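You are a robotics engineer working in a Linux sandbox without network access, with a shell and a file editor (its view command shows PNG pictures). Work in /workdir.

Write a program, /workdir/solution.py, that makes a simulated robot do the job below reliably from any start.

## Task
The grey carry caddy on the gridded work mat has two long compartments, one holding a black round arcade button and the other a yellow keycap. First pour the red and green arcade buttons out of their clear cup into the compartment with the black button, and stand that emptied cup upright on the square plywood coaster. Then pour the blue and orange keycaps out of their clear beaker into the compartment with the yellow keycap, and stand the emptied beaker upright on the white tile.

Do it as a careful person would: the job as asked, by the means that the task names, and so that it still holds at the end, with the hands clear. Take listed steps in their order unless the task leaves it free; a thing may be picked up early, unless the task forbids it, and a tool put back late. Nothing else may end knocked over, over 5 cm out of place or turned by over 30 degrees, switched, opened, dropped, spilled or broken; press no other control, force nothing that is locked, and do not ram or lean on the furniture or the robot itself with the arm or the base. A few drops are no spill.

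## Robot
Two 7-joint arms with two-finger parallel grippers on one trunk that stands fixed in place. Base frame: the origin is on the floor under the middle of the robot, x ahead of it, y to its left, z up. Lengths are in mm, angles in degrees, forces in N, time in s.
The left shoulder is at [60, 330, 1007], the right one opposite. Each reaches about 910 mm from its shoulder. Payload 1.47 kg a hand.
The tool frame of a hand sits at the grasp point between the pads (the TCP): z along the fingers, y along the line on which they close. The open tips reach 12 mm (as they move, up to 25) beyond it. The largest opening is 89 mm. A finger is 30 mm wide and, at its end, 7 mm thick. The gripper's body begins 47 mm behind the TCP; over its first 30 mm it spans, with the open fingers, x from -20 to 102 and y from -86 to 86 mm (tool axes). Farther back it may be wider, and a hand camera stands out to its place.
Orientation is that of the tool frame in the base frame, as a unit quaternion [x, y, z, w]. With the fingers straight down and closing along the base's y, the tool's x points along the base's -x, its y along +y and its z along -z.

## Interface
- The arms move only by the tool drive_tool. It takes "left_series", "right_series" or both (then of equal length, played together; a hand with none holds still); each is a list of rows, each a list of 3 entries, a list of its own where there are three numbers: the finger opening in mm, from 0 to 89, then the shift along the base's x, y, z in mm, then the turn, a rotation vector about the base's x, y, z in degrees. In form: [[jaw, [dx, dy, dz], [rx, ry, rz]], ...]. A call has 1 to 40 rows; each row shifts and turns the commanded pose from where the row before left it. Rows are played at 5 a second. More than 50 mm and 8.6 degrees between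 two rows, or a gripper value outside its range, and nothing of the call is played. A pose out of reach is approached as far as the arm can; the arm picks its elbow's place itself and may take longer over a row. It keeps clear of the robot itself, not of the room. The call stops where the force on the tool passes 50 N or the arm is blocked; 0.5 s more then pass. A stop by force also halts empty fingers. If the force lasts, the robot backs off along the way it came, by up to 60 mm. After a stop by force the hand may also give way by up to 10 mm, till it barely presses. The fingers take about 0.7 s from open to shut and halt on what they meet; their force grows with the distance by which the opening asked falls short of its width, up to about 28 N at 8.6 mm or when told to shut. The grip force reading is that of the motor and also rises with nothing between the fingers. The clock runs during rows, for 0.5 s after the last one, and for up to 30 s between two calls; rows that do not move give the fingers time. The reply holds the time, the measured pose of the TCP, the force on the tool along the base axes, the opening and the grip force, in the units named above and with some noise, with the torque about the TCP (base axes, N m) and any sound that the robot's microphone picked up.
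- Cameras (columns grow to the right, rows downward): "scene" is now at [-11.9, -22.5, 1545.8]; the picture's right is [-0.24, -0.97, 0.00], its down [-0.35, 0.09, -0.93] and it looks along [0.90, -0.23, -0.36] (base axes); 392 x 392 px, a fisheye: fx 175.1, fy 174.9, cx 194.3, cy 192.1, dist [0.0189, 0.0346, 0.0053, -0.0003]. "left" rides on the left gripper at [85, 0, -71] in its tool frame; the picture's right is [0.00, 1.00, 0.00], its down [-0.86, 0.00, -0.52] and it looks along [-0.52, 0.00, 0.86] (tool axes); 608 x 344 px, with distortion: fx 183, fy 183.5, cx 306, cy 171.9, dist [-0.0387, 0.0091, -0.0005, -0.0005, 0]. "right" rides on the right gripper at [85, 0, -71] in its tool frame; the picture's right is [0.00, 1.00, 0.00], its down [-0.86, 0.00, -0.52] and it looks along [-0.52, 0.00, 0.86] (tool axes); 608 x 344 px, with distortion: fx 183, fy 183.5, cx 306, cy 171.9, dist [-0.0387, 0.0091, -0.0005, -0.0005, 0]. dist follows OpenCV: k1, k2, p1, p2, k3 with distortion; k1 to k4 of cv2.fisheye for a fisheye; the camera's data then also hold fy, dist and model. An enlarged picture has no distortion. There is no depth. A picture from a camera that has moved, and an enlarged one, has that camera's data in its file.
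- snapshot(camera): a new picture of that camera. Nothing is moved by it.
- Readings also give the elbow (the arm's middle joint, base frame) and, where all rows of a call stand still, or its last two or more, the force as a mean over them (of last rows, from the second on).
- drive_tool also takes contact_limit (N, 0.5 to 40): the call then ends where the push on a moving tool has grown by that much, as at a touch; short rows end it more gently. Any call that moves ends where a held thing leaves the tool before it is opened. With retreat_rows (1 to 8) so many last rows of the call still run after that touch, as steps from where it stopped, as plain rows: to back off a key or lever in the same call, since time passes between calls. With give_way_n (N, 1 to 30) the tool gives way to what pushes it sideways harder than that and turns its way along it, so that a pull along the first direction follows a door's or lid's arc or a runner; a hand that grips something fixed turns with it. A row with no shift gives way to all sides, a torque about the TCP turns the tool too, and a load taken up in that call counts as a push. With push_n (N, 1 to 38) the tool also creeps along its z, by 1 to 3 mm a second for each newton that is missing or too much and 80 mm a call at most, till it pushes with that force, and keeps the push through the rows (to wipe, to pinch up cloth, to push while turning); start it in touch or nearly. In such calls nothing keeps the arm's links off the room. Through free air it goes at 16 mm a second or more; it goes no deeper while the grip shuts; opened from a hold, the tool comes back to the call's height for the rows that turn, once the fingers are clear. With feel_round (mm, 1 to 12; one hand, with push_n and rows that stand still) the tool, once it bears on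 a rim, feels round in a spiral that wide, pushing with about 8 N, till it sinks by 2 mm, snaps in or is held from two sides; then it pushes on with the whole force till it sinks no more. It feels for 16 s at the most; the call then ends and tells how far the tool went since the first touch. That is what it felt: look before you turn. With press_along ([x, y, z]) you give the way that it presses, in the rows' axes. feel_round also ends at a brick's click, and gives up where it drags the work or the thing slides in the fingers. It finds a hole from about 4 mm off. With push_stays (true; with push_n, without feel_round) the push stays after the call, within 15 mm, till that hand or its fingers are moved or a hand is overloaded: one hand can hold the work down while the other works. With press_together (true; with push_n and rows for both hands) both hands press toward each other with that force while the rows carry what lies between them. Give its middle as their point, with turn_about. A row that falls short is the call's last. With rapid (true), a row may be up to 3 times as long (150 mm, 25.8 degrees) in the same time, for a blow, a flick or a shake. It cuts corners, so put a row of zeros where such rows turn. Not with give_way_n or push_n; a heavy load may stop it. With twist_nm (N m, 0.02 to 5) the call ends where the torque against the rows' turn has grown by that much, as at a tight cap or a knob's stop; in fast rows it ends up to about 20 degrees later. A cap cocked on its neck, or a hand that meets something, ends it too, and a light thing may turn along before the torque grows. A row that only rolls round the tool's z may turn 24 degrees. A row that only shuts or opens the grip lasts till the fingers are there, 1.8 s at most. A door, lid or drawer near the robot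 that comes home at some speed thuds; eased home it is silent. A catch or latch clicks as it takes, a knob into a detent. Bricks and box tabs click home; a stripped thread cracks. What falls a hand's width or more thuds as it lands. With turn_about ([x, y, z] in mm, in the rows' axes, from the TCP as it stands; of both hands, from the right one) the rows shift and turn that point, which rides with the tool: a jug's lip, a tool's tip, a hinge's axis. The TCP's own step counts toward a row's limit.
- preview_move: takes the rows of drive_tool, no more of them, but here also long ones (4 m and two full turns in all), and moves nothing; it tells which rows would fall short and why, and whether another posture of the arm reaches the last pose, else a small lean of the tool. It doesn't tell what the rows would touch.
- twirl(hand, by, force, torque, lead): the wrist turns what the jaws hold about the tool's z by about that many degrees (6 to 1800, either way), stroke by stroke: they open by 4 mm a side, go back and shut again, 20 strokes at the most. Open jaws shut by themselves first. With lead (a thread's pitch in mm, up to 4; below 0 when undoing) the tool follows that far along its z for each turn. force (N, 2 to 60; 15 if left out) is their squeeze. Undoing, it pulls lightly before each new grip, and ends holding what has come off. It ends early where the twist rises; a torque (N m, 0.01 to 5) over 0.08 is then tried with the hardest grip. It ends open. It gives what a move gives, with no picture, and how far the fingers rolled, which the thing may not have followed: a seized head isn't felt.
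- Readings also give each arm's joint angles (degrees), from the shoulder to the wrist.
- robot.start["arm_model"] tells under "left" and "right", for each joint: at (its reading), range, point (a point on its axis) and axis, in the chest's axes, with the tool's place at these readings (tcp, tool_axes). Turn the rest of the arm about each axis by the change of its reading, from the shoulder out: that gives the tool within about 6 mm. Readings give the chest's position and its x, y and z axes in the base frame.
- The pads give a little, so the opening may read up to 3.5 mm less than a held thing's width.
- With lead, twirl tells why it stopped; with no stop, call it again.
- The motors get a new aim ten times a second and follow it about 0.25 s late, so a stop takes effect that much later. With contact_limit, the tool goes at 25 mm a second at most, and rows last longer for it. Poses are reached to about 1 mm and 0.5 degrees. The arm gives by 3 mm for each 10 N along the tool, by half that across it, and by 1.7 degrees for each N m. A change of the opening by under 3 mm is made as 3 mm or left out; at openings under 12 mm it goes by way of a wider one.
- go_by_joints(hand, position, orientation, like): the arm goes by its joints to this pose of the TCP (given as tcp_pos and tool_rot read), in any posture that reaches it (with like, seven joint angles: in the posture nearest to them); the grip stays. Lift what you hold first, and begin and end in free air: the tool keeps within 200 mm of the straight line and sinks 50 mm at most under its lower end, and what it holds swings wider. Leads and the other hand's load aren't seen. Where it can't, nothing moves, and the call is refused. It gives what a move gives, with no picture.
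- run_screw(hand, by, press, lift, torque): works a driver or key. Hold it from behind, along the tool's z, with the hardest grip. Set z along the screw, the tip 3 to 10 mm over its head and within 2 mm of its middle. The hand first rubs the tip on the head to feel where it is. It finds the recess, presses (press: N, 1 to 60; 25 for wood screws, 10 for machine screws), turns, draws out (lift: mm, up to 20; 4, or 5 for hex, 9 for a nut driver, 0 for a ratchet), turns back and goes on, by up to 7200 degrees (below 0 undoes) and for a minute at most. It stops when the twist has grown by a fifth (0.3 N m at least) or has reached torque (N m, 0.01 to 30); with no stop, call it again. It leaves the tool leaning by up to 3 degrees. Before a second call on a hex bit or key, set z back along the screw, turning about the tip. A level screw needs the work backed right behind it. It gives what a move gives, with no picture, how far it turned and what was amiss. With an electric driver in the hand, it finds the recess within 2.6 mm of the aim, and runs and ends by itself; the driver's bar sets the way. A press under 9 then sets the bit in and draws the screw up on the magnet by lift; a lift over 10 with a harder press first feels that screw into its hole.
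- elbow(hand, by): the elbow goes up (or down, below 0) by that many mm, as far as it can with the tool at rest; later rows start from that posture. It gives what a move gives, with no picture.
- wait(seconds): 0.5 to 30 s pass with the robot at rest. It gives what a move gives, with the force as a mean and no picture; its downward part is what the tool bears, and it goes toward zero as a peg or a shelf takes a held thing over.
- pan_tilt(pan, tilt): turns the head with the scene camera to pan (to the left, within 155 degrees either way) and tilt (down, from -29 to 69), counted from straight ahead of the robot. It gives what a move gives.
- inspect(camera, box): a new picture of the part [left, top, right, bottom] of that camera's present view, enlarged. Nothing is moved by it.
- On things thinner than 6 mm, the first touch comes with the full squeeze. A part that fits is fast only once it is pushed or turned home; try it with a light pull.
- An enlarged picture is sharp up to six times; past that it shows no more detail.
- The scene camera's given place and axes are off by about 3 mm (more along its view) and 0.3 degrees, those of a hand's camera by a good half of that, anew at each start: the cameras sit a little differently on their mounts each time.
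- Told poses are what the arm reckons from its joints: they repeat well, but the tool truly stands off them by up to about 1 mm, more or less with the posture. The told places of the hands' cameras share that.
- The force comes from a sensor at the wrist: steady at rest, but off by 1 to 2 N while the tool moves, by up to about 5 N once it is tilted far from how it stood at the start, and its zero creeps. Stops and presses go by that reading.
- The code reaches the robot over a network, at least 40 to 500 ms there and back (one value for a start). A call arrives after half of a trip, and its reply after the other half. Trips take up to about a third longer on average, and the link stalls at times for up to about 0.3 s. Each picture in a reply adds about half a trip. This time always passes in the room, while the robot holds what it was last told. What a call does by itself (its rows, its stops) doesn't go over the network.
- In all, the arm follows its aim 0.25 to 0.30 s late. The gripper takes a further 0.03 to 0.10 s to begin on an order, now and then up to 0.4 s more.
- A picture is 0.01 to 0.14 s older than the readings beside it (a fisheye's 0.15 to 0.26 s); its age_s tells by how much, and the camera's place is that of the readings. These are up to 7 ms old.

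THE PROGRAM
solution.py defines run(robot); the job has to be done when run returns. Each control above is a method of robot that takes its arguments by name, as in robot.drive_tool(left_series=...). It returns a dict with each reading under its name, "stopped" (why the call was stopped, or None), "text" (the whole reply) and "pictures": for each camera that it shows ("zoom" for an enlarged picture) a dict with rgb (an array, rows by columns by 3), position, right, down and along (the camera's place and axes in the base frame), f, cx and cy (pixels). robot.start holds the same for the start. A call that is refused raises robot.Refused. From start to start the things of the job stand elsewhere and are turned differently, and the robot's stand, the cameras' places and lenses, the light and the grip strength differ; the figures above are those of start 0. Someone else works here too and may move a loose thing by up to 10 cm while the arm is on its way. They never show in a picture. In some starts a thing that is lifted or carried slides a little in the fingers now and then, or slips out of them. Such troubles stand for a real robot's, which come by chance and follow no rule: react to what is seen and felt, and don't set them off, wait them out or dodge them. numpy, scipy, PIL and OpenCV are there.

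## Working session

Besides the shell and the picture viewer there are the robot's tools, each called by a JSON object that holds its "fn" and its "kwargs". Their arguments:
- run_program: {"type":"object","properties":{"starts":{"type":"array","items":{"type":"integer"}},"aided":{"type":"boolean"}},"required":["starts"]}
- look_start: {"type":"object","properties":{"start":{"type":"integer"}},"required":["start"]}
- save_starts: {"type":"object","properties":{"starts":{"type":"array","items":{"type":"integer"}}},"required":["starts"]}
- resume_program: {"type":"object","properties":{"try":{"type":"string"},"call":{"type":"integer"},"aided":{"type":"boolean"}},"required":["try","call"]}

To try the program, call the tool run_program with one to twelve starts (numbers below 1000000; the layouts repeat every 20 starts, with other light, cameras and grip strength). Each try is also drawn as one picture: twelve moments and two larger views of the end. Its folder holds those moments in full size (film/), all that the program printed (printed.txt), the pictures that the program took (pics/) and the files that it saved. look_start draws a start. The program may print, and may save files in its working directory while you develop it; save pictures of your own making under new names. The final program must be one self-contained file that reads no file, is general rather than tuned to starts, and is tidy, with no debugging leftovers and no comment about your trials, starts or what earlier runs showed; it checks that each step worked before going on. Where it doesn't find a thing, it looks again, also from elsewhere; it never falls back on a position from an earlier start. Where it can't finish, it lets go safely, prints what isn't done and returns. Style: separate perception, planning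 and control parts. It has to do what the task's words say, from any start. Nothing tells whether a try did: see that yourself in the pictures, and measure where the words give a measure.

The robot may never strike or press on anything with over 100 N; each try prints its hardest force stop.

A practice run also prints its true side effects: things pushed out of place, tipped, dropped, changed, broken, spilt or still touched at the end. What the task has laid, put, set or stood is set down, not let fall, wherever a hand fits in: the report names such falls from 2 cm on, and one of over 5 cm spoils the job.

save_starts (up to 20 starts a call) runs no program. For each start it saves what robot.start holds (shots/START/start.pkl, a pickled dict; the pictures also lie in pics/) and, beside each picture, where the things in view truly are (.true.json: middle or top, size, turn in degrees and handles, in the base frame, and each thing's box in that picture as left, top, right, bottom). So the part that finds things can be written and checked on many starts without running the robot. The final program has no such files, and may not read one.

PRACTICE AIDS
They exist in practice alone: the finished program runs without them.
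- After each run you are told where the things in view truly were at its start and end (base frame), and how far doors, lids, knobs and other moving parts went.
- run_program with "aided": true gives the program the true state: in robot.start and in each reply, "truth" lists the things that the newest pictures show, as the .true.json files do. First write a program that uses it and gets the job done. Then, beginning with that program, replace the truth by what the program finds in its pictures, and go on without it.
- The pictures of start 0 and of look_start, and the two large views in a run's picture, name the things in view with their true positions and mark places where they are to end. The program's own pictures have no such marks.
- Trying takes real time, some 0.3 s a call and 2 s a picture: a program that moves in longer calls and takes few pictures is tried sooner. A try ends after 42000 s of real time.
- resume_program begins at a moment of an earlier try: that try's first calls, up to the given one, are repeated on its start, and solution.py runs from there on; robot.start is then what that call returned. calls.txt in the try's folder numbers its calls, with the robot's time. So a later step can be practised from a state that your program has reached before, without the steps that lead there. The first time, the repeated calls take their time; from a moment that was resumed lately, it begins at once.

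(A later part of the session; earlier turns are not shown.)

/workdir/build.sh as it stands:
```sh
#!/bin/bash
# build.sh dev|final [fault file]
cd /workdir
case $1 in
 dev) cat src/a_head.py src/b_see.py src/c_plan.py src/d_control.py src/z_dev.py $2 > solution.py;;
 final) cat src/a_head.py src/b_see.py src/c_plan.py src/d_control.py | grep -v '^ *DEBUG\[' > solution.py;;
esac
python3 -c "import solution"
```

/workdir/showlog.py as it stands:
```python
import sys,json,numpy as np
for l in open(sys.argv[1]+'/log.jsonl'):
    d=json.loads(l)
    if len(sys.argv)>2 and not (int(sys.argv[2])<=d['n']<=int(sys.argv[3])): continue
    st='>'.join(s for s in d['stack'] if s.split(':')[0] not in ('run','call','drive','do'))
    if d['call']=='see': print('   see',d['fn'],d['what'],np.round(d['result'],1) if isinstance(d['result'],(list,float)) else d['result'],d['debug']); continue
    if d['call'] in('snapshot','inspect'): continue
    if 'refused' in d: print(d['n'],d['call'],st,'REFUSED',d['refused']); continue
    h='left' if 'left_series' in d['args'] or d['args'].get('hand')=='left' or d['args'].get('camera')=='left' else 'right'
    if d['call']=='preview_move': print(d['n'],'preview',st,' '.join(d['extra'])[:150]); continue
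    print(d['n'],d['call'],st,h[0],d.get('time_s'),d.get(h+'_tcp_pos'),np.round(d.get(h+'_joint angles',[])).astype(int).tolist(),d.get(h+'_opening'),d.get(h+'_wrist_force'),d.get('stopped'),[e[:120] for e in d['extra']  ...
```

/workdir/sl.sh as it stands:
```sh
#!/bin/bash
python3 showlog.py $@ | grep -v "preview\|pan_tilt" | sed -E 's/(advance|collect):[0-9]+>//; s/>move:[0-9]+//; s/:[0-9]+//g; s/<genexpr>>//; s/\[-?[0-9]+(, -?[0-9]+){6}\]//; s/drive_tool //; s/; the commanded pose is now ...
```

```bash
cd /workdir && sed -n 1,330p src/d_control.py
```

```text
# ======================================================================================
# Control
# ======================================================================================

ATTEMPTS = 5            # how often a single step is tried
RECOVERIES = 12         # how often a task is taken up again after a trouble
PREVIEWS = 40           # how many planned paths are put to the robot before a move is given up
SQUEEZE = 16.0          # how far under a vessel's width the fingers are told to close
LEAST_DEPTH = 6.0       # a vessel held nearer to its rim than this is put down and gripped anew
TOUCH = 3.0             # the push, in N, that counts as a touch
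SEARCH_REACH = 170.0    # how far round a place a fallen vessel is looked for
HEAD_BOX = [96, 96, 296, 296]
CLOSE_LOOKS = ((55.0, 15.0), (68.0, 15.0), (50.0, -35.0), (50.0, 65.0))   # elevation, and turn toward the middle
LOOK_PLACES = (-120.0, -10.0)   # places along a compartment from which a hand looks into it
Vantage = namedtuple("Vantage", "pan tilt ahead inward")
VANTAGES = (Vantage(0.0, 45.0, 0.0, 0.0), Vantage(20.0, 40.0, 0.0, 180.0),
            Vantage(-20.0, 40.0, 120.0, -60.0), Vantage(0.0, 58.0, -60.0, -150.0))


class Trouble(Exception):
    """A step did not go as it should."""


class Lost(Trouble):
    """A thing was not seen from anywhere."""


class Link:
    """The robot, together with its latest readings."""

    def __init__(self, robot):
        self.robot, self.readings, self.at_rest = robot, dict(robot.start), True

    def call(self, control, **arguments):
        try:
            reply = getattr(self.robot, control)(**arguments)
        except self.robot.Refused as refusal:
            raise Trouble(f"{control} was refused: {refusal}") from refusal
        self.readings.update(reply)
        self.at_rest = control in ("wait", "snapshot", "inspect")
        return reply

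    def pictures(self, control, **arguments):
        """Pictures are older than the camera's place that comes with them, so a motion has to die away first."""
        if not self.at_rest:
            self.call("wait", seconds=0.5)
        return self.call(control, **arguments)["pictures"]

    def view(self, camera):
        return View(self.pictures("snapshot", camera=camera)[camera], camera != "scene")

    def enlarged(self, camera, box):
        return View(self.pictures("inspect", camera=camera, box=box)["zoom"])


class Hand:
    """One arm with its gripper and camera."""

    def __init__(self, link, side):
        self.link, self.side, self.arm = link, side, Arm(link.robot.start, side)
        self.jaw, self.vessel, self.hold = OPEN, None, None

    def reading(self, name):
        return self.link.readings[f"{self.side}_{name}"]

    @property
    def pose(self):
        return Pose(np.array(self.reading("tcp_pos")), Rotation.from_quat(self.reading("tool_rot")).as_matrix())

    @property
    def load(self):
        """The pose of the held vessel's foot."""
        return Pose(self.pose.p + self.pose.R @ self.hold.p, self.pose.R @ self.hold.R)

    @property
    def secure(self):
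        """Whether the vessel is held upright in the usual way, and by more than its very rim."""
        axis = self.hold.R[:, 2]
        usual = axis @ usual_hold(self.vessel).R[:, 2] > 0.9
        return is_upright(self.load) and usual and self.vessel.height + self.hold.p @ axis >= LEAST_DEPTH

    @property
    def parked(self):
        return np.linalg.norm(self.pose.p - lookout_pose(self.arm).p) < 20.0

    def planner(self, scene):
        balls = load_balls(self.vessel, self.hold) if self.vessel else hand_balls(OPEN)
        return Planner(self.arm, scene, self.pose, self.reading("joint angles"), balls)

    def rows(self, path, step, turn_step):
        rows = []
        for first, second in itertools.pairwise([self.pose] + path):
            shift, twist = second.p - first.p, turn_between(first.R, second.R)
            count = int(max(np.linalg.norm(shift) / step, np.linalg.norm(twist) / turn_step)) + 1
            rows += [[self.jaw, (shift / count).tolist(), (twist / count).tolist()]] * count
        return rows

    def move(self, path, step=30.0, turn_step=6.0, **options):
        """Drive through the poses with the load kept in hand; returns why it stopped early, if it did."""
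        rows, stopped = self.rows(path, step, turn_step), None
        while rows and not stopped:
            stopped = self.link.call("drive_tool", **{f"{self.side}_series": rows[:40]}, **options)["stopped"]
            rows = rows[40:]
            if self.vessel and not self.grips(self.vessel):
                name, self.vessel = self.vessel.name, None
                raise Trouble(f"the {name} is no longer between the fingers")
        return stopped

    def follow(self, path, **options):
        """Drive through the poses, and make sure that the last is reached."""
        stopped = self.move(path, **options)
        if stopped:
            raise Trouble(f"the {self.side} hand was stopped ({stopped})")
        if np.linalg.norm(self.pose.p - path[-1].p) > 12.0:
            raise Trouble(f"the {self.side} hand fell short of its aim")

    def feel_way(self, path):
        """Drive slowly through the poses, where nothing ought to be touched."""
        self.follow(path, step=8.0, contact_limit=TOUCH + 2.0)

    def reachable(self, paths):
        """The first of the ranked paths that the robot itself finds in reach."""
        for path in paths[:PREVIEWS]:
            rows = self.rows(path, 250.0, 60.0)
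            if "every row is in reach" in self.link.call("preview_move", **{f"{self.side}_series": rows})["text"]:
                return path
        raise Trouble(f"there is no free way for the {self.side} hand")

    def go_by_joints(self, pose):
        self.link.call("go_by_joints", hand=self.side, position=pose.p.tolist(),
                       orientation=Rotation.from_matrix(pose.R).as_quat().tolist(),
                       like=self.arm.easy_posture(pose).tolist())

    def centre_wrist(self):
        """Roll the hand to the middle of its last joint's range."""
        roll = -self.arm.inward * self.reading("joint angles")[-1]
        self.follow([Pose(self.pose.p, self.pose.R @ turn_matrix(roll * UP))])

    def set_jaw(self, opening):
        self.jaw = opening
        self.link.call("drive_tool", **{f"{self.side}_series": [[opening, [0.0] * 3, [0.0] * 3]] * 3})

    def grips(self, vessel):
        return -12.0 < self.reading("opening") - vessel.width < 5.0 and self.reading("opening") > self.jaw + 3.0

    def grip(self, vessel, hold):
        self.set_jaw(vessel.width - SQUEEZE)
        if not self.grips(vessel):
            raise Trouble(f"the fingers did not close on the {vessel.name}")
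        self.vessel, self.hold = vessel, hold

    def let_go(self):
        """Open the fingers and draw them back the way they point."""
        self.vessel = None
        self.set_jaw(OPEN)
        if self.reading("opening") < OPEN - 4.0:
            self.set_jaw(OPEN)
        self.move([backed_off(self.pose, STAND_OFF)], step=15.0)

    def view(self):
        return self.link.view(self.side)

    def view_of(self, points):
        """An enlarged picture that holds the points."""
        return self.link.enlarged(self.side, self.view().box(points))

    def view_with_load(self):
        """A picture, from which the vessel's seat in the fingers is measured anew."""
        view = self.view()
        self.hold = find_hold(view, self.vessel, self.pose, self.hold)
        return view

    def check_hold(self):
        self.view_with_load()
        if not self.secure:
            raise Trouble(f"the {self.vessel.name} has slid too far in the fingers")


class Job:
    """The steps of the job, each with its check."""

    def __init__(self, robot):
        self.link, self.scene = Link(robot), Scene()
        self.hands = [Hand(self.link, side) for side in ("left", "right")]
        self.poured, self.stood, self.origins = set(), set(), {}

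    # ---- looking round

    def overview(self, vantage):
        """Pictures of the bench from the head and from each parked hand."""
        self.link.call("pan_tilt", pan=vantage.pan, tilt=vantage.tilt)
        views = [self.link.enlarged("scene", HEAD_BOX)]
        for hand in (hand for hand in self.hands if hand.parked):
            if vantage.ahead or vantage.inward:
                hand.move([lookout_pose(hand.arm, vantage.ahead, vantage.inward)])
            views.append(hand.view())
            if not hand.parked:
                hand.move([lookout_pose(hand.arm)])
        return views

    def search(self, name, finder, first=()):
        """What the finder finds, in the first sets of views or else from one vantage after another."""
        for views in itertools.chain(first, map(self.overview, VANTAGES)):
            found = finder(views)
            if found is not None:
                return found
        raise Lost(f"the {name} was not found")

    def locate_caddy(self, first=()):
        table, known = self.scene.table, self.scene.caddy
        self.scene.caddy = self.search("caddy", lambda views: find_caddy(views, table, known), first)

    def locate_pad(self, pad, first=()):
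        self.scene.pads[pad] = self.search(pad.name, lambda views: find_pad(views, pad, self.scene.caddy), first)

    def locate_filled(self, vessel, first=()):
        table = self.scene.table
        self.scene.vessels[vessel] = self.search(vessel.name, lambda views: find_filled(views, vessel, table), first)

    def locate_compartments(self, views):
        """Tell the compartments apart, by the head's view or else by looking into each with a hand."""
        caddy = self.scene.caddy
        black = find_black_side(views, caddy)
        if black is None:
            black = find_black_side([self.look_into(side, LOOK_PLACES[0]) for side in (1, -1)], caddy)
        if black is None:
            raise Trouble("the black button and the yellow keycap were not found in the caddy")
        self.scene.compartments = {"black": black, "yellow": -black}

    def look_into(self, side, along):
        """An enlarged picture of a compartment's floor."""
        caddy = self.scene.caddy
        hand = self.hand_for(caddy.to_base((0.0, side * Caddy.HALF_WIDTH, 0.0)))
        hand.follow(hand.reachable(hand.planner(self.scene).to_compartment_view(side, along)))
        corners = caddy.to_base(lattice((-170.0, 170.0), (0.0, side * 120.0), (0.0, 30.0)))
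        view = hand.view_of(corners)
        self.park(hand)
        return view

    def close_views(self, hand, point, reach=None):
        """Close views of what is at a point, from one side after another, each taken when it is asked for.

        With a reach, they are enlarged to show that much of the bench round the point.
        """
        target = point + 35.0 * UP
        for elevation, offset in CLOSE_LOOKS:
            try:
                path = hand.reachable(hand.planner(self.scene).to_close_view(target, elevation, offset))
            except Trouble:
                continue
            hand.follow(path)
            yield hand.view_of(circle(target, reach)) if reach else hand.view()

    def survey(self):
        """Measure the bench's height and find all things of the job."""
        pairs = []
        for hand in self.hands:
            hand.go_by_joints(lookout_pose(hand.arm, inward=180.0))
            inner = hand.view()
            hand.follow([lookout_pose(hand.arm)])
            pairs.append((inner, hand.view()))
        self.scene.table = find_table(pairs)
        self.link.call("pan_tilt", pan=VANTAGES[0].pan, tilt=VANTAGES[0].tilt)
        views = [self.link.enlarged("scene", HEAD_BOX), *pairs[0], *pairs[1]]
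        self.locate_caddy([views])
        for task in TASKS:
            self.locate_filled(task.vessel, [views])
            self.locate_pad(task.pad, [views])
        self.locate_compartments(views[:1])

    def hand_for(self, point):
        return self.hands[0 if point[1] > self.scene.caddy.centre[1] else 1]

    def park(self, hand):
        """Take an empty hand up and away, to its lookout."""
        if not hand.parked:
            lookout = lookout_pose(hand.arm)
            hand.move([at_height(hand.pose, max(hand.pose.p[2], lookout.p[2] - 60.0))])
            try:
                hand.go_by_joints(lookout)
            except Trouble:
                hand.move([Pose(lookout.p, hand.pose.R)])
                hand.go_by_joints(lookout)

    # ---- picking up

    def sight(self, hand, vessel, aim):
        """Where the hand sees a standing vessel: at first by its pieces, once it has been handled by its outline."""
        if vessel in self.origins:
            foot = find_standing([hand.view()], vessel, aim, 30.0)
        else:
            foot = find_filled([hand.view()], vessel, self.scene.table, aim)
        if foot is None:
            raise Trouble(f"the {vessel.name} is not where it was")
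        return foot

    def approach(self, hand, vessel):
        """Bring the open fingers round the vessel, looking on the way; False if it was not where expected."""
        aim = self.scene.vessels[vessel]
        *way_there, grasp = hand.reachable(hand.planner(self.scene).to_grasp(vessel))
        hand.follow(way_there)
        for way, tolerance in ((STAND_OFF, 25.0), (55.0, 9.0), (0.0, 9.0)):
            if way < STAND_OFF:
                hand.feel_way([backed_off(grasp, way)])
            foot = self.scene.vessels[vessel] = self.sight(hand, vessel, aim)
            if level_gap(foot, aim) > tolerance:
                hand.follow([backed_off(grasp, STAND_OFF)], step=15.0)
                return False
            grasp, aim = shifted(grasp, foot - aim), foot
        return True

    def find_loose(self, hand, task):
        """The pose of a vessel that has left the fingers, standing or lying, from looks at it from all sides."""
        vessel, caddy, pad_place = task.vessel, self.scene.caddy, self.scene.pads[task.pad]
        if caddy.surrounds(self.scene.vessels[vessel]):
            side = self.scene.compartments[task.marker]
            foot = find_in_compartment([self.look_into(side, along) for along in LOOK_PLACES], vessel, caddy, side)
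            if foot is not None:
                return Pose(foot, np.eye(3))
        for place in (self.scene.vessels[vessel], self.origins[vessel], pad_place):
            views = list(self.close_views(hand, place, SEARCH_REACH))
            if not views:
                continue
            foot = find_standing(views, vessel, place, SEARCH_REACH)
            if foot is not None:
                return Pose(foot, np.eye(3))
            lying = find_lying(views, vessel, caddy, pad_place, place, SEARCH_REACH)
            if lying is not None:
                middle = lying.p + vessel.height / 2 * lying.R[:, 2] - vessel.rim * UP
                views += self.close_views(hand, middle, 0.75 * SEARCH_REACH)
```

```bash
cd /workdir && sed -n '331,$p' src/d_control.py
```

```text
                lying = find_lying(views, vessel, caddy, pad_place, middle, 60.0)
            if lying is not None:
                return lying
        raise Lost(f"the {vessel.name} is not seen on the bench")

    def rescue(self, hand, vessel, stray):
        """Pick up a vessel that lies on its side or stands in the caddy, and stand it where it stood at first."""
        hand.centre_wrist()
        paths = hand.planner(self.scene).to_rescue(vessel, stray, self.origins[vessel])
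        *way_there, grasp, lifted, _ = hand.reachable(paths)
        hand.follow(way_there)
        hand.feel_way([grasp])
        hand.grip(vessel, hold_of(stray, grasp))
        del self.scene.vessels[vessel]
        hand.follow([lifted], step=10.0)
        self.withdraw(hand)

    def retrieve(self, hand, task):
        """Find a vessel that has left the fingers, and rescue it if it can't be picked up in the usual way."""
        found = self.find_loose(hand, task)
        self.scene.vessels[task.vessel] = found.p
        self.park(hand)
        if not is_upright(found) or self.scene.caddy.surrounds(found.p):
            self.rescue(hand, task.vessel, found)

    def pick_up(self, hand, task):
        vessel = task.vessel
        if vessel in self.origins:
            self.retrieve(hand, task)
        if not any(self.approach(hand, vessel) for _ in range(ATTEMPTS)):
            raise Trouble(f"the {vessel.name} could not be reached")
        hand.grip(vessel, usual_hold(vessel))
        self.origins.setdefault(vessel, self.scene.vessels.pop(vessel))
        hand.follow([shifted(hand.pose, 40.0 * UP)], step=10.0)
        hand.check_hold()

    # ---- pouring

    def carry(self, hand, leg):
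        """Follow a part of a path; False if the caddy or the vessel's seat turn out to have changed."""
        caddy, hold = self.scene.caddy, hand.hold
        hand.follow(leg)
        hand.check_hold()
        self.locate_caddy()
        return self.scene.caddy is caddy and np.linalg.norm(hand.hold.p - hold.p) < 8.0

    def bring_over(self, hand, task, tilt):
        """Carry the vessel over its compartment; returns the poses that tip it, the present one first."""
        side = self.scene.compartments[task.marker]
        for _ in range(ATTEMPTS):
            path = hand.reachable(hand.planner(self.scene).to_pour(task.vessel, hand.hold, side, tilt))
            if self.carry(hand, path[:1]) and self.carry(hand, path[1:3]):
                return path[2:]
        raise Trouble(f"the {task.vessel.name} could not be brought over its compartment")

    def tip(self, hand, poses, shakes):
        """Tip the vessel through the poses, and back the same way from wherever it got."""
        try:
            hand.follow(poses[1:], turn_step=4.0)
            if shakes:
                hand.follow([shifted(poses[-1], -12.0 * hand.load.R[:, 2]), poses[-1]] * shakes)
            self.link.call("wait", seconds=1.0)
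        finally:
            if hand.vessel:
                upright = hand.load.R[2, 2]
                passed = [pose for pose in poses[1:] if (pose.R @ hand.hold.R)[2, 2] > upright + 0.05]
                hand.follow(passed[::-1] + poses[:1])

    def pour(self, hand, task):
        for tilt, shakes in ((125, 0), (140, 3), (125, 6)):
            self.tip(hand, self.bring_over(hand, task, tilt), shakes)
            if not holds_pieces(hand.view_with_load(), task.vessel, hand.load):
                self.poured.add(task)
                return
        raise Trouble(f"a piece stays in the {task.vessel.name}")

    def missing_pieces(self, task):
        """The colours of the poured pieces that looks into the compartment do not show."""
        side, missing = self.scene.compartments[task.marker], task.vessel.contents
        for along in LOOK_PLACES:
            if missing:
                view = self.look_into(side, along)
                missing = [colour for colour in missing if piece_evidence(view, self.scene.caddy, side, colour) < 0.1]
        return missing

    # ---- setting down

    def hover_over(self, hand, pad):
        """Bring the vessel just over the pad's middle; False if the pad was not where expected."""
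        aim = self.scene.pads[pad]
        path = hand.reachable(hand.planner(self.scene).to_set_down(hand.hold, aim))
        hand.follow(path[:-1])
        spot = find_pad([hand.view_with_load()], pad, self.scene.caddy, aim)
        if spot is None or level_gap(spot, aim) > 15.0:
            hand.follow([backed_off(hand.pose, 70.0)], step=15.0)
            self.locate_pad(pad, [[hand.view_with_load()]])
            return False
        self.scene.pads[pad] = spot
        hand.follow([pose_holding(hand.hold, spot + CARRY_GAP * UP, azimuth_of(path[-1]))], step=15.0)
        return True

    def set_down(self, hand, spot, leeway):
        """Lower the vessel till it touches, at most `leeway` earlier than expected, and only then let go."""
        vessel, above = hand.vessel, hand.pose
        touched = hand.move([shifted(above, -(CARRY_GAP + 15.0) * UP)], step=2.0, contact_limit=TOUCH)
        if not touched or hand.load.p[2] > spot[2] + leeway:
            hand.follow([above], step=15.0)
            raise Trouble(f"the {vessel.name} did not touch down where it should")
        self.scene.vessels[vessel] = spot
        hand.let_go()

    def stand(self, hand, task):
        if not any(self.hover_over(hand, task.pad) for _ in range(ATTEMPTS)):
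            raise Trouble(f"the {task.pad.name} could not be reached")
        self.set_down(hand, self.scene.pads[task.pad], 12.0)
        self.confirm_standing(hand, task, [hand.view()])

    def confirm_standing(self, hand, task, first=()):
        """Make sure that the vessel is seen upright and wholly on its pad."""
        scene, vessel, pad = self.scene, task.vessel, task.pad
        self.stood.discard(task)
        for view in itertools.chain(first, self.close_views(hand, scene.pads[pad])):
            spot = find_pad([view], pad, scene.caddy, scene.pads[pad])
            if spot is not None:
                scene.pads[pad] = spot
            foot = find_standing([view], vessel, scene.pads[pad], 30.0)
            if foot is not None and level_gap(foot, scene.pads[pad]) < pad.side / 2 - vessel.foot:
                scene.vessels[vessel] = foot
                self.stood.add(task)
                return
        raise Trouble(f"the {vessel.name} is not seen standing on the {pad.name}")

    # ---- the whole job

    def advance(self, hand, task):
        """Take the steps of a task that are still to be taken."""
        if task in self.stood:
            self.confirm_standing(hand, task)
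        else:
            if not hand.vessel:
                self.pick_up(hand, task)
            if task not in self.poured:
                self.pour(hand, task)
            self.stand(hand, task)
        self.park(hand)

    def recover(self, hand, task):
        """After a trouble: get the hand clear, and look again at what may have changed."""
        if hand.vessel and hand.secure:
            hand.move([shifted(hand.pose, 30.0 * UP)], step=15.0)
        else:
            if not hand.vessel and task.vessel not in self.scene.vessels:
                self.scene.vessels[task.vessel] = np.append(hand.load.p[:2], self.scene.table)
            self.withdraw(hand)
        self.locate_caddy()
        if task.vessel not in self.origins:
            self.locate_filled(task.vessel)

    def do(self, task):
        """Do a task or, if it is done already, make sure that its vessel still stands."""
        hand = self.hand_for(self.scene.vessels[task.vessel])
        for troubles in itertools.count():
            try:
                if troubles:
                    self.recover(hand, task)
                return self.advance(hand, task)
            except Trouble as trouble:
                if troubles == RECOVERIES or isinstance(trouble, Lost):
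                    raise
                print(f"Trying again, because {trouble}.")

    def withdraw(self, hand):
        """Put back what the hand still holds, and take the hand away."""
        if hand.vessel:
            spot = self.origins[hand.vessel]
            if not is_upright(hand.load):
                hand.follow(hand.reachable(hand.planner(self.scene).to_upright(hand.hold, spot)))
            hand.follow(hand.reachable(hand.planner(self.scene).to_set_down(hand.hold, spot))[:-1])
            self.set_down(hand, spot, CARRY_GAP + 10.0)
        elif not hand.parked:
            hand.let_go()
        self.park(hand)

    def lay_down(self, hand):
        """The last resort: lower what the hand holds onto whatever is below, and take the hand away."""
        if hand.vessel:
            hand.move([at_height(hand.pose, self.scene.table)], step=2.0, contact_limit=TOUCH)
            hand.let_go()
        self.park(hand)

    def give_up(self):
        for hand, way_out in itertools.product(self.hands, (self.withdraw, self.lay_down)):
            try:
                way_out(hand)
            except Trouble as trouble:
                print(f"The {hand.side} hand is not clear yet, because {trouble}.")

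    def report(self):
        for task in TASKS:
            if task not in self.poured:
                print(f"Not done: pouring the {task.vessel.name} into the compartment with the {task.marker} piece.")
            if task not in self.stood:
                print(f"Not done: standing the {task.vessel.name} on the {task.pad.name}.")


def run(robot):
    job = Job(robot)
    try:
        job.survey()
        for task in TASKS:
            job.do(task)
            for colour in job.missing_pieces(task):
                print(f"Not done: the {colour} piece is not seen in the compartment with the {task.marker} one.")
        for task in TASKS[:-1]:
            job.do(task)
    except Trouble as trouble:
        print(f"Giving up, because {trouble}.")
        job.give_up()
    job.report()
```

```bash
cd /workdir && ./build.sh dev && wc -l solution.py && cat src/z_dev.py | head -80
```

```text
1477 solution.py

# ---- development wrapper
import json, sys, traceback
TRUTH = {}
class Recorder:
    def __init__(s, robot):
        s.r, s.start, s.Refused, s.n = robot, robot.start, robot.Refused, 0
        s.log = open('log.jsonl', 'w'); s.note(robot.start)
    def note(s, rep):
        for t in rep.get('truth') or []:
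            if t['name'] == 'caddy':
                both = sorted([u for u in rep['truth'] if u['name'] == 'caddy'], key=lambda u: u['top'][1])
                if len(both) == 2: TRUTH['caddy'] = dict(enumerate(both))
            else: TRUTH[t['name']] = t
    def __getattr__(s, name):
        def call(**kw):
            s.n += 1
            stack = [f'{f.name}:{f.lineno}' for f in traceback.extract_stack()[:-2] if f.filename == __file__ or 'solution' in f.filename]
            try: rep = getattr(s.r, name)(**kw)
            except s.Refused as e:
                s.log.write(json.dumps(dict(n=s.n, call=name, stack=stack, refused=str(e))) + '\n'); s.log.flush(); raise
            s.note(rep)
            d = {k: v for k, v in rep.items() if k not in ('pictures', 'text')}
            d['extra'] = [l for l in rep['text'].split('\n') if not l.startswith(('left_', 'right_', 'chest', 'head', 'time_s', 'stopped')) and 'joints allow' not in l]
            d.update(n=s.n, call=name, stack=stack, args={k: (len(v) if 'series' in k else v) for k, v in kw.items()}, cams=list(rep.get('pictures') or {}))
            s.log.write(json.dumps(d, default=lambda o: np.asarray(o).tolist()) + '\n'); s.log.flush()
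            return rep
        return call
DEBUG = {}
def _traced(name):
    f = globals()[name]
    def g(*a, **k):
        DEBUG.clear(); r = f(*a, **k)
        v = r.p if isinstance(r, Pose) else np.r_[r.centre, r.yaw] if isinstance(r, Caddy) else r
        what = [getattr(x, 'name', x) for x in a if isinstance(x, (Vessel, Pad, str, int))]
        REC.log.write(json.dumps(dict(n=REC.n, call='see', fn=name, what=what, result=v, debug=DEBUG, stack=[], args={}), default=lambda o: np.asarray(o).tolist()) + '\n')
        return r
    globals()[name] = g
for _n in ('find_table', 'find_caddy', 'find_pad', 'find_filled', 'find_standing', 'find_in_compartment', 'find_lying', 'find_hold', 'holds_pieces', 'find_black_side', 'piece_evidence'): _traced(_n)
_run = run
def run(robot):
    global REC
    REC = Recorder(robot)
    try: _run(REC)
    finally: REC.log.close()
```

{"fn": "run_program", "kwargs": {"starts": [106,94,110,4]}}

```text
start 106: the program ran to its end; ended at 248 s after 129 calls; force stops 0; side effects: none; picture: runs/037_start106/film.png
truly, at the start (base frame, mm): empty measuring cup middle [575.0, -280.0, 856.0], turned -90.0 degrees; caddy top [620.0, -59.0, 817.0], turned 0.0 degrees; arcade button middle [575.0, -267.0, 827.0], turned -90.0 degrees; arcade button middle [575.0, -293.0, 827.0], turned -90.0 degrees; plywood coaster middle [444.0, -316.0, 815.0], turned -170.0 degrees; lab beaker middle [588.0, 260.0, 860.0], turned 0.0 degrees; caddy top [620.0, 58.0, 817.0], turned 0.0 degrees; transfer tile middle [448.0, 249.0, 816.0], turned -168.0 degrees
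truly, at the end (base frame, mm): empty measuring cup middle [444.0, -315.0, 861.0], turned -92.0 degrees; caddy top [620.0, -59.0, 817.0], turned 0.0 degrees; arcade button middle [492.0, -90.0, 827.0], turned 116.0 degrees; arcade button middle [479.0, -35.0, 827.0], turned 26.0 degrees; plywood coaster middle [444.0, -316.0, 815.0], turned -170.0 degrees; lab beaker middle [446.0, 251.0, 867.0], turned -6.0 degrees; caddy top [620.0, 58.0, 817.0], turned 0.0 degrees; keycap middle [476.0, 68.0, 822.0], turned -140.0 degrees; keycap middle [556.0, 92.0, 826.0], turned 31.0 degrees; transfer tile middle [448.0, 249.0, 816.0], turned -168.0 degrees
truly, parts that move: wide cabinet first drawer slides from 0 (shut) to 317 (open) mm: 0 at the start, 0 to 0 on the way, 0 at the end; middle cabinet first drawer slides from 0 (shut) to 383 (open) mm: 0 at the start, 0 to 0 on the way, 0 at the end; middle cabinet second drawer slides from 0 (shut) to 383 (open) mm: -0 at the start, -0 to -0 on the way, -0 at the end

start 94: the program ran to its end; ended at 278 s after 125 calls; force stops 0; side effects: measuring cup tipped; picture: runs/037_start94/film.png
truly, at the start (base frame, mm): empty measuring cup middle [655.0, -463.0, 856.0], turned -90.0 degrees; caddy top [700.0, -242.0, 817.0], turned 0.0 degrees; arcade button middle [655.0, -450.0, 827.0], turned -90.0 degrees; arcade button middle [655.0, -476.0, 827.0], turned -90.0 degrees; plywood coaster middle [528.0, -465.0, 815.0], turned 158.0 degrees; lab beaker middle [668.0, 77.0, 860.0], turned 0.0 degrees; caddy top [700.0, -125.0, 817.0], turned 0.0 degrees; transfer tile middle [565.0, 153.0, 816.0], turned 91.0 degrees
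truly, at the end (base frame, mm): empty measuring cup middle [705.0, -239.0, 851.0], turned -6.0 degrees; caddy top [700.0, -242.0, 817.0], turned 0.0 degrees; arcade button middle [576.0, -269.0, 827.0], turned 17.0 degrees; arcade button middle [592.0, -205.0, 827.0], turned -84.0 degrees; plywood coaster middle [528.0, -465.0, 815.0], turned 158.0 degrees; lab beaker middle [668.0, 77.0, 860.0], turned 0.0 degrees; caddy top [700.0, -125.0, 817.0], turned 0.0 degrees; transfer tile middle [565.0, 153.0, 816.0], turned 91.0 degrees; carry caddy middle [700.0, -183.0, 918.0], turned 0.0 degrees
truly, parts that move: end cabinet first drawer slides from 0 (shut) to 383 (open) mm: 0 at the start, 0 to 0 on the way, 0 at the end; wide cabinet first drawer slides from 0 (shut) to 317 (open) mm: 0 at the start, 0 to 0 on the way, 0 at the end
Trying again, because the cup is no longer between the fingers.
Giving up, because the cup is not seen on the bench.
Not done: standing the cup on the coaster.
Not done: pouring the beaker into the compartment with the yellow piece.
Not done: standing the beaker on the tile.

start 110: the program ran to its end; ended at 252 s after 129 calls; force stops 0; side effects: none; picture: runs/037_start110/film.png
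truly, at the start (base frame, mm): empty measuring cup middle [655.0, -347.0, 856.0], turned -90.0 degrees; caddy top [700.0, -126.0, 817.0], turned 0.0 degrees; arcade button middle [655.0, -334.0, 827.0], turned -90.0 degrees; arcade button middle [655.0, -360.0, 827.0], turned -90.0 degrees; plywood coaster middle [521.0, -449.0, 815.0], turned 30.0 degrees; lab beaker middle [668.0, 193.0, 860.0], turned 0.0 degrees; caddy top [700.0, -9.0, 817.0], turned 0.0 degrees; transfer tile middle [569.0, 356.0, 816.0], turned 5.0 degrees
truly, at the end (base frame, mm): empty measuring cup middle [522.0, -449.0, 861.0], turned -112.0 degrees; caddy top [700.0, -126.0, 817.0], turned 0.0 degrees; arcade button middle [563.0, -113.0, 827.0], turned -40.0 degrees; arcade button middle [708.0, -111.0, 827.0], turned 96.0 degrees; plywood coaster middle [521.0, -449.0, 815.0], turned 30.0 degrees; lab beaker middle [569.0, 355.0, 867.0], turned 14.0 degrees; caddy top [700.0, -9.0, 817.0], turned 0.0 degrees; keycap middle [563.0, -31.0, 826.0], turned 12.0 degrees; keycap middle [673.0, 29.0, 826.0], turned -120.0 degrees; transfer tile middle [569.0, 356.0, 816.0], turned 5.0 degrees
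truly, parts that move: wide cabinet first drawer slides from 0 (shut) to 317 (open) mm: 0 at the start, 0 to 0 on the way, 0 at the end; middle cabinet first drawer slides from 0 (shut) to 383 (open) mm: 0 at the start, 0 to 0 on the way, 0 at the end; middle cabinet second drawer slides from 0 (shut) to 383 (open) mm: -0 at the start, -0 to -0 on the way, -0 at the end

start 4: the program ran to its end; ended at 260 s after 129 calls; force stops 0; side effects: none; picture: runs/037_start4/film.png
truly, at the start (base frame, mm): empty measuring cup middle [655.0, -208.0, 856.0], turned -90.0 degrees; caddy top [700.0, 13.0, 817.0], turned 0.0 degrees; arcade button middle [655.0, -195.0, 827.0], turned -90.0 degrees; arcade button middle [655.0, -221.0, 827.0], turned -90.0 degrees; plywood coaster middle [625.0, -366.0, 815.0], turned -109.0 degrees; lab beaker middle [668.0, 332.0, 860.0], turned 0.0 degrees; caddy top [700.0, 130.0, 817.0], turned 0.0 degrees; transfer tile middle [639.0, 482.0, 816.0], turned 151.0 degrees
truly, at the end (base frame, mm): empty measuring cup middle [625.0, -366.0, 861.0], turned -115.0 degrees; caddy top [700.0, 13.0, 817.0], turned 0.0 degrees; arcade button middle [552.0, -15.0, 827.0], turned -145.0 degrees; arcade button middle [578.0, 4.0, 827.0], turned 140.0 degrees; plywood coaster middle [625.0, -366.0, 815.0], turned -109.0 degrees; lab beaker middle [637.0, 480.0, 867.0], turned 25.0 degrees; caddy top [700.0, 130.0, 817.0], turned 0.0 degrees; keycap middle [588.0, 136.0, 826.0], turned -138.0 degrees; keycap middle [551.0, 151.0, 822.0], turned 173.0 degrees; transfer tile middle [639.0, 482.0, 816.0], turned 151.0 degrees
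truly, parts that move: wide cabinet first drawer slides from 0 (shut) to 317 (open) mm: 0 at the start, 0 to 0 on the way, 0 at the end; middle cabinet first drawer slides from 0 (shut) to 383 (open) mm: 0 at the start, 0 to 0 on the way, 0 at the end; middle cabinet second drawer slides from 0 (shut) to 383 (open) mm: -0 at the start, -0 to -0 on the way, -0 at the end
```

```bash
cd /workdir && ./sl.sh runs/037_start94 | cut -c1-200 | tail -70; ls runs/037_start94 runs/037_start94/pics
```

```text
18 wait pick_up>approach>sight>view>view>pictures r 51.3 [587.6, -500.4, 950.3]  88.7 [-1.0, -0.9, 0.1]
   see find_filled ['cup'] [ 655. -464.  811.] {'score': [1.0, 0.49]}
20 pick_up>approach>feel_way>follow r 55.1 [617.1, -484.7, 914.2]  88.7 [-1.4, -1.3, 0.3]
21 wait pick_up>approach>sight>view>view>pictures r 56.3 [617.1, -484.6, 914.1]  88.7 [-1.1, -1.0, 0.2]
   see find_filled ['cup'] [ 655. -464.  811.] {'score': [1.0, 0.47]}
23 pick_up>approach>feel_way>follow r 59.7 [651.3, -464.9, 874.1]  88.7 [-0.9, -1.0, 0.1]
24 wait pick_up>approach>sight>view>view>pictures r 60.8 [651.1, -465.3, 874.3]  88.7 [-0.9, -1.2, 0.2]
   see find_filled ['cup'] [ 658. -463.  811.] {'score': [1.0, 0.33]}
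26 pick_up>grip>set_jaw r 62.8 [651.1, -465.4, 874.5]  74.1 [-0.9, -1.1, 0.7]
27 pick_up>follow r 64.4 [650.5, -465.9, 914.4]  74.1 [-1.0, -1.1, -0.9]
28 wait pick_up>check_hold>view_with_load>view>view>pictures r 65.5 [650.6, -466.1, 914.3]  74.1 [-1.0, -1.0, -0.7]
   see find_hold ['cup'] [43.2  0.  43.7] {'score': 0.41, 'change': [0.0, 0.0, -4.0, 1.0]}
31 pour>bring_over>carry>follow r 69.0 [650.3, -466.1, 1035.6]  74.1 [-1.0, -0.7, -0.6]
32 wait pour>bring_over>carry>check_hold>view_with_load>view>view>pictures r 70.1 [650.3, -466.0, 1035.2]  74.1 [-1.1, -0.8, -0.4]
   see find_hold ['cup'] [43.2  0.  41.5] {'score': 0.39, 'change': [-1.0, 0.0, -5.0, 2.5]}
35 wait pour>bring_over>carry>locate_caddy>search>overview>enlarged>pictures r 73.9 [650.4, -466.0, 1035.3]  74.1 [-1.2, -0.8, -0.7]
   see find_caddy [] [ 700. -184.  811.    0.] {'score': 0.32501763850450516}
38 pour>bring_over>carry>follow r 82.6 [701.3, -254.8, 1035.6]  74.1 [-1.6, -0.8, -0.3]
39 wait pour>bring_over>carry>check_hold>view_with_load>view>view>pictures r 83.7 [701.3, -254.9, 1035.3]  74.1 [-1.6, -0.9, -0.4]
   see find_hold ['cup'] [43.6 -1.  43.1] {'score': 0.37, 'change': [-1.0, -1.0, -3.0, 3.0]}
42 wait pour>bring_over>carry>locate_caddy>search>overview>enlarged>pictures r 87.5 [701.3, -254.9, 1035.4]  74.1 [-1.6, -0.8, -0.5]
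   see find_caddy [] [ 700. -184.  811.    0.] {'score': 0.3076186403632164}
45 pour>tip>follow r 102.5 [667.8, -254.6, 1002.4]  73.5 [-1.5, -1.8, 0.1] None ['heard: thud, thud']
46 pour>tip>follow r 103.5 [663.0, -254.8, 1003.0]  73.5 [-1.7, -1.9, 0.6]
47 wait pour>tip r 105.2 [663.1, -254.7, 1003.1]  73.5 [-1.6, -1.9, 0.7]
48 pour>tip>follow r 111.6 [700.6, -254.9, 1034.1]  72.5 [-1.4, -0.6, 0.0]
49 wait pour>view_with_load>view>view>pictures r 112.8 [700.6, -254.8, 1034.3]  72.5 [-1.5, -0.6, -0.2]
   see find_hold ['cup'] [40.2 -1.  44.5] {'score': 0.39, 'change': [-4.0, -1.0, -2.0, 2.5]}
   see holds_pieces ['cup'] False {'share': [0.0, 0.0]}
52 stand>hover_over>follow r 116.5 [619.6, -352.7, 1034.6]  58.0 [-1.7, -1.1, -0.1] stopped in row 6 (right hand): the held thing left the tool []
53 recover>withdraw>let_go>set_jaw r 118.2 [619.4, -353.1, 1034.5]  88.7 [-1.5, -1.1, 0.0]
54 recover>withdraw>let_go r 121.2 [557.4, -396.3, 1106.9]  88.7 [-1.3, -1.1, 0.1]
55 recover>withdraw>park r 122.3 [557.1, -396.1, 1141.8]  88.7 [-1.2, -0.7, -0.1]
56 go_by_joints recover>withdraw>park>go_by_joints r 124.0 [499.7, -379.7, 1201.5]  88.7 [-0.2, 0.2, 0.1]
58 wait recover>locate_caddy>search>overview>enlarged>pictures r 126.2 [499.8, -379.8, 1201.6]  88.7 [-0.2, -0.1, 0.3]
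   see find_caddy [] [ 700. -184.  811.    0.] {'score': 0.5458437502384186}
63 pick_up>retrieve>find_loose>close_views>follow r 136.1 [567.3, -345.4, 1024.6]  88.7 [0.0, -0.5, 0.0]
64 wait pick_up>retrieve>find_loose>close_views>view_of>view>view>pictures r 137.2 [567.3, -345.6, 1024.6]  88.7 [0.0, -0.5, 0.3]
68 pick_up>retrieve>find_loose>close_views>follow r 139.5 [607.9, -336.5, 1031.7]  88.7 [0.2, -0.4, 0.1]
69 wait pick_up>retrieve>find_loose>close_views>view_of>view>view>pictures r 140.7 [607.7, -336.8, 1032.4]  88.7 [0.1, -0.4, 0.4]
73 pick_up>retrieve>find_loose>close_views>follow r 145.8 [567.0, -306.1, 1018.8]  88.7 [0.6, -0.4, 0.1]
74 wait pick_up>retrieve>find_loose>close_views>view_of>view>view>pictures r 146.9 [567.1, -306.1, 1018.8]  88.7 [0.7, -0.6, 0.3]
78 pick_up>retrieve>find_loose>close_views>follow r 150.8 [562.1, -388.8, 1018.6]  88.7 [-0.8, -0.4, 0.0]
79 wait pick_up>retrieve>find_loose>close_views>view_of>view>view>pictures r 151.9 [562.0, -389.1, 1018.6]  88.7 [-0.7, -0.2, 0.0]
   see find_standing ['cup'] None {'score': [1.0, 0.23], 'each': [0.15, 0.29, 0.22, 0.27]}
   see find_lying ['cup'] None {'score': [1.0, 0.27], 'both': [0.27, 0.07], 'az': 0.0}
83 pick_up>retrieve>find_loose>close_views>follow r 177.5 [596.4, -430.3, 1019.3]  88.7 [0.6, -0.7, 0.4]
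84 wait pick_up>retrieve>find_loose>close_views>view_of>view>view>pictures r 178.6 [596.2, -430.4, 1019.4]  88.7 [0.5, -0.4, 0.1]
88 pick_up>retrieve>find_loose>close_views>follow r 181.1 [637.9, -431.5, 1029.1]  88.7 [0.6, -0.1, -0.2]
89 wait pick_up>retrieve>find_loose>close_views>view_of>view>view>pictures r 182.2 [637.7, -432.2, 1029.2]  88.7 [0.5, -0.2, 0.1]
93 pick_up>retrieve>find_loose>close_views>follow r 185.9 [609.3, -407.8, 1018.2]  88.7 [0.7, -0.4, 0.1]
94 wait pick_up>retrieve>find_loose>close_views>view_of>view>view>pictures r 187.1 [609.5, -408.1, 1018.4]  88.7 [1.1, -0.4, 0.3]
98 pick_up>retrieve>find_loose>close_views>follow r 190.9 [591.1, -488.7, 1019.3]  88.7 [-0.5, -0.3, 0.3]
99 wait pick_up>retrieve>find_loose>close_views>view_of>view>view>pictures r 192.0 [590.9, -488.9, 1019.1]  88.7 [-0.4, -0.5, 0.1]
   see find_standing ['cup'] None {'score': [1.0, 0.19], 'each': [0.09, 0.4, 0.1, 0.16]}
   see find_lying ['cup'] None {'score': [1.0, 0.24], 'both': [0.24, 0.05], 'az': 58.0}
103 pick_up>retrieve>find_loose>close_views>follow r 225.7 [476.9, -467.9, 1030.4]  88.7 [0.5, -0.2, 0.5]
104 wait pick_up>retrieve>find_loose>close_views>view_of>view>view>pictures r 226.8 [477.1, -468.1, 1030.4]  88.7 [0.3, -0.4, 0.5]
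108 pick_up>retrieve>find_loose>close_views>follow r 229.1 [517.2, -450.9, 1037.7]  88.7 [0.5, 0.0, 0.1]
109 wait pick_up>retrieve>find_loose>close_views>view_of>view>view>pictures r 230.2 [517.1, -450.8, 1037.6]  88.7 [0.7, 0.0, -0.1]
113 pick_up>retrieve>find_loose>close_views>follow r 233.3 [510.0, -385.0, 1017.5]  88.7 [2.1, -0.1, 0.6]
114 wait pick_up>retrieve>find_loose>close_views>view_of>view>view>pictures r 234.4 [510.1, -385.0, 1017.5]  88.7 [1.8, -0.3, 0.3]
118 pick_up>retrieve>find_loose>close_views>follow r 239.3 [484.5, -519.9, 1025.5]  88.7 [-0.7, 0.0, -0.2]
119 wait pick_up>retrieve>find_loose>close_views>view_of>view>view>pictures r 240.5 [484.2, -519.7, 1025.6]  88.7 [-0.7, 0.0, 0.0]
   see find_standing ['cup'] None {'score': [1.0, 0.18], 'each': [0.17, 0.15, 0.21, 0.18]}
   see find_lying ['cup'] None {'score': [1.0, 0.3], 'both': [0.3, 0.01], 'az': 0.0}
122 give_up>withdraw>let_go>set_jaw r 271.4 [484.3, -518.6, 1024.5]  88.7 [-0.7, 0.0, -0.2]
123 give_up>withdraw>let_go r 273.6 [456.8, -550.0, 1121.7]  88.7 [-0.7, -0.1, 0.0]
124 give_up>withdraw>park r 274.5 [457.0, -549.6, 1142.2]  88.7 [-0.6, 0.1, 0.0]
125 go_by_joints give_up>withdraw>park>go_by_joints r 277.7 [500.2, -379.8, 1202.1]  88.7 [0.3, 0.0, 0.2]
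runs/037_start94:
calls.txt
film
film.png
log.jsonl
pics
printed.txt
solution.py

runs/037_start94/pics:
000_left.json
000_left.png
000_right.json
000_right.png
000_scene.json
000_scene.png
004_left.json
004_left.png
007_left.json
007_left.png
011_right.json
011_right.png
014_right.json
014_right.png
018_zoom.json
018_zoom.png
023_right.json
023_right.png
027_right.json
027_right.png
031_right.json
031_right.png
036_right.json
036_right.png
040_right.json
040_right.png
044_zoom.json
044_zoom.png
045_left.json
045_left.png
049_right.json
049_right.png
052_zoom.json
052_zoom.png
054_left.json
054_left.png
062_right.json
062_right.png
073_zoom.json
073_zoom.png
074_left.json
074_left.png
075_right.json
075_right.png
080_right.json
080_right.png
081_zoom.json
081_zoom.png
086_right.json
086_right.png
087_zoom.json
087_zoom.png
091_right.json
091_right.png
092_zoom.json
092_zoom.png
097_right.json
097_right.png
098_zoom.json
098_zoom.png
103_right.json
103_right.png
104_zoom.json
104_zoom.png
108_right.json
108_right.png
109_zoom.json
109_zoom.png
114_right.json
114_right.png
115_zoom.json
115_zoom.png
119_right.json
119_right.png
120_zoom.json
120_zoom.png
125_right.json
125_right.png
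126_zoom.json
126_zoom.png
130_right.json
130_right.png
131_zoom.json
131_zoom.png
136_right.json
136_right.png
137_zoom.json
137_zoom.png
141_right.json
141_right.png
142_zoom.json
142_zoom.png
```

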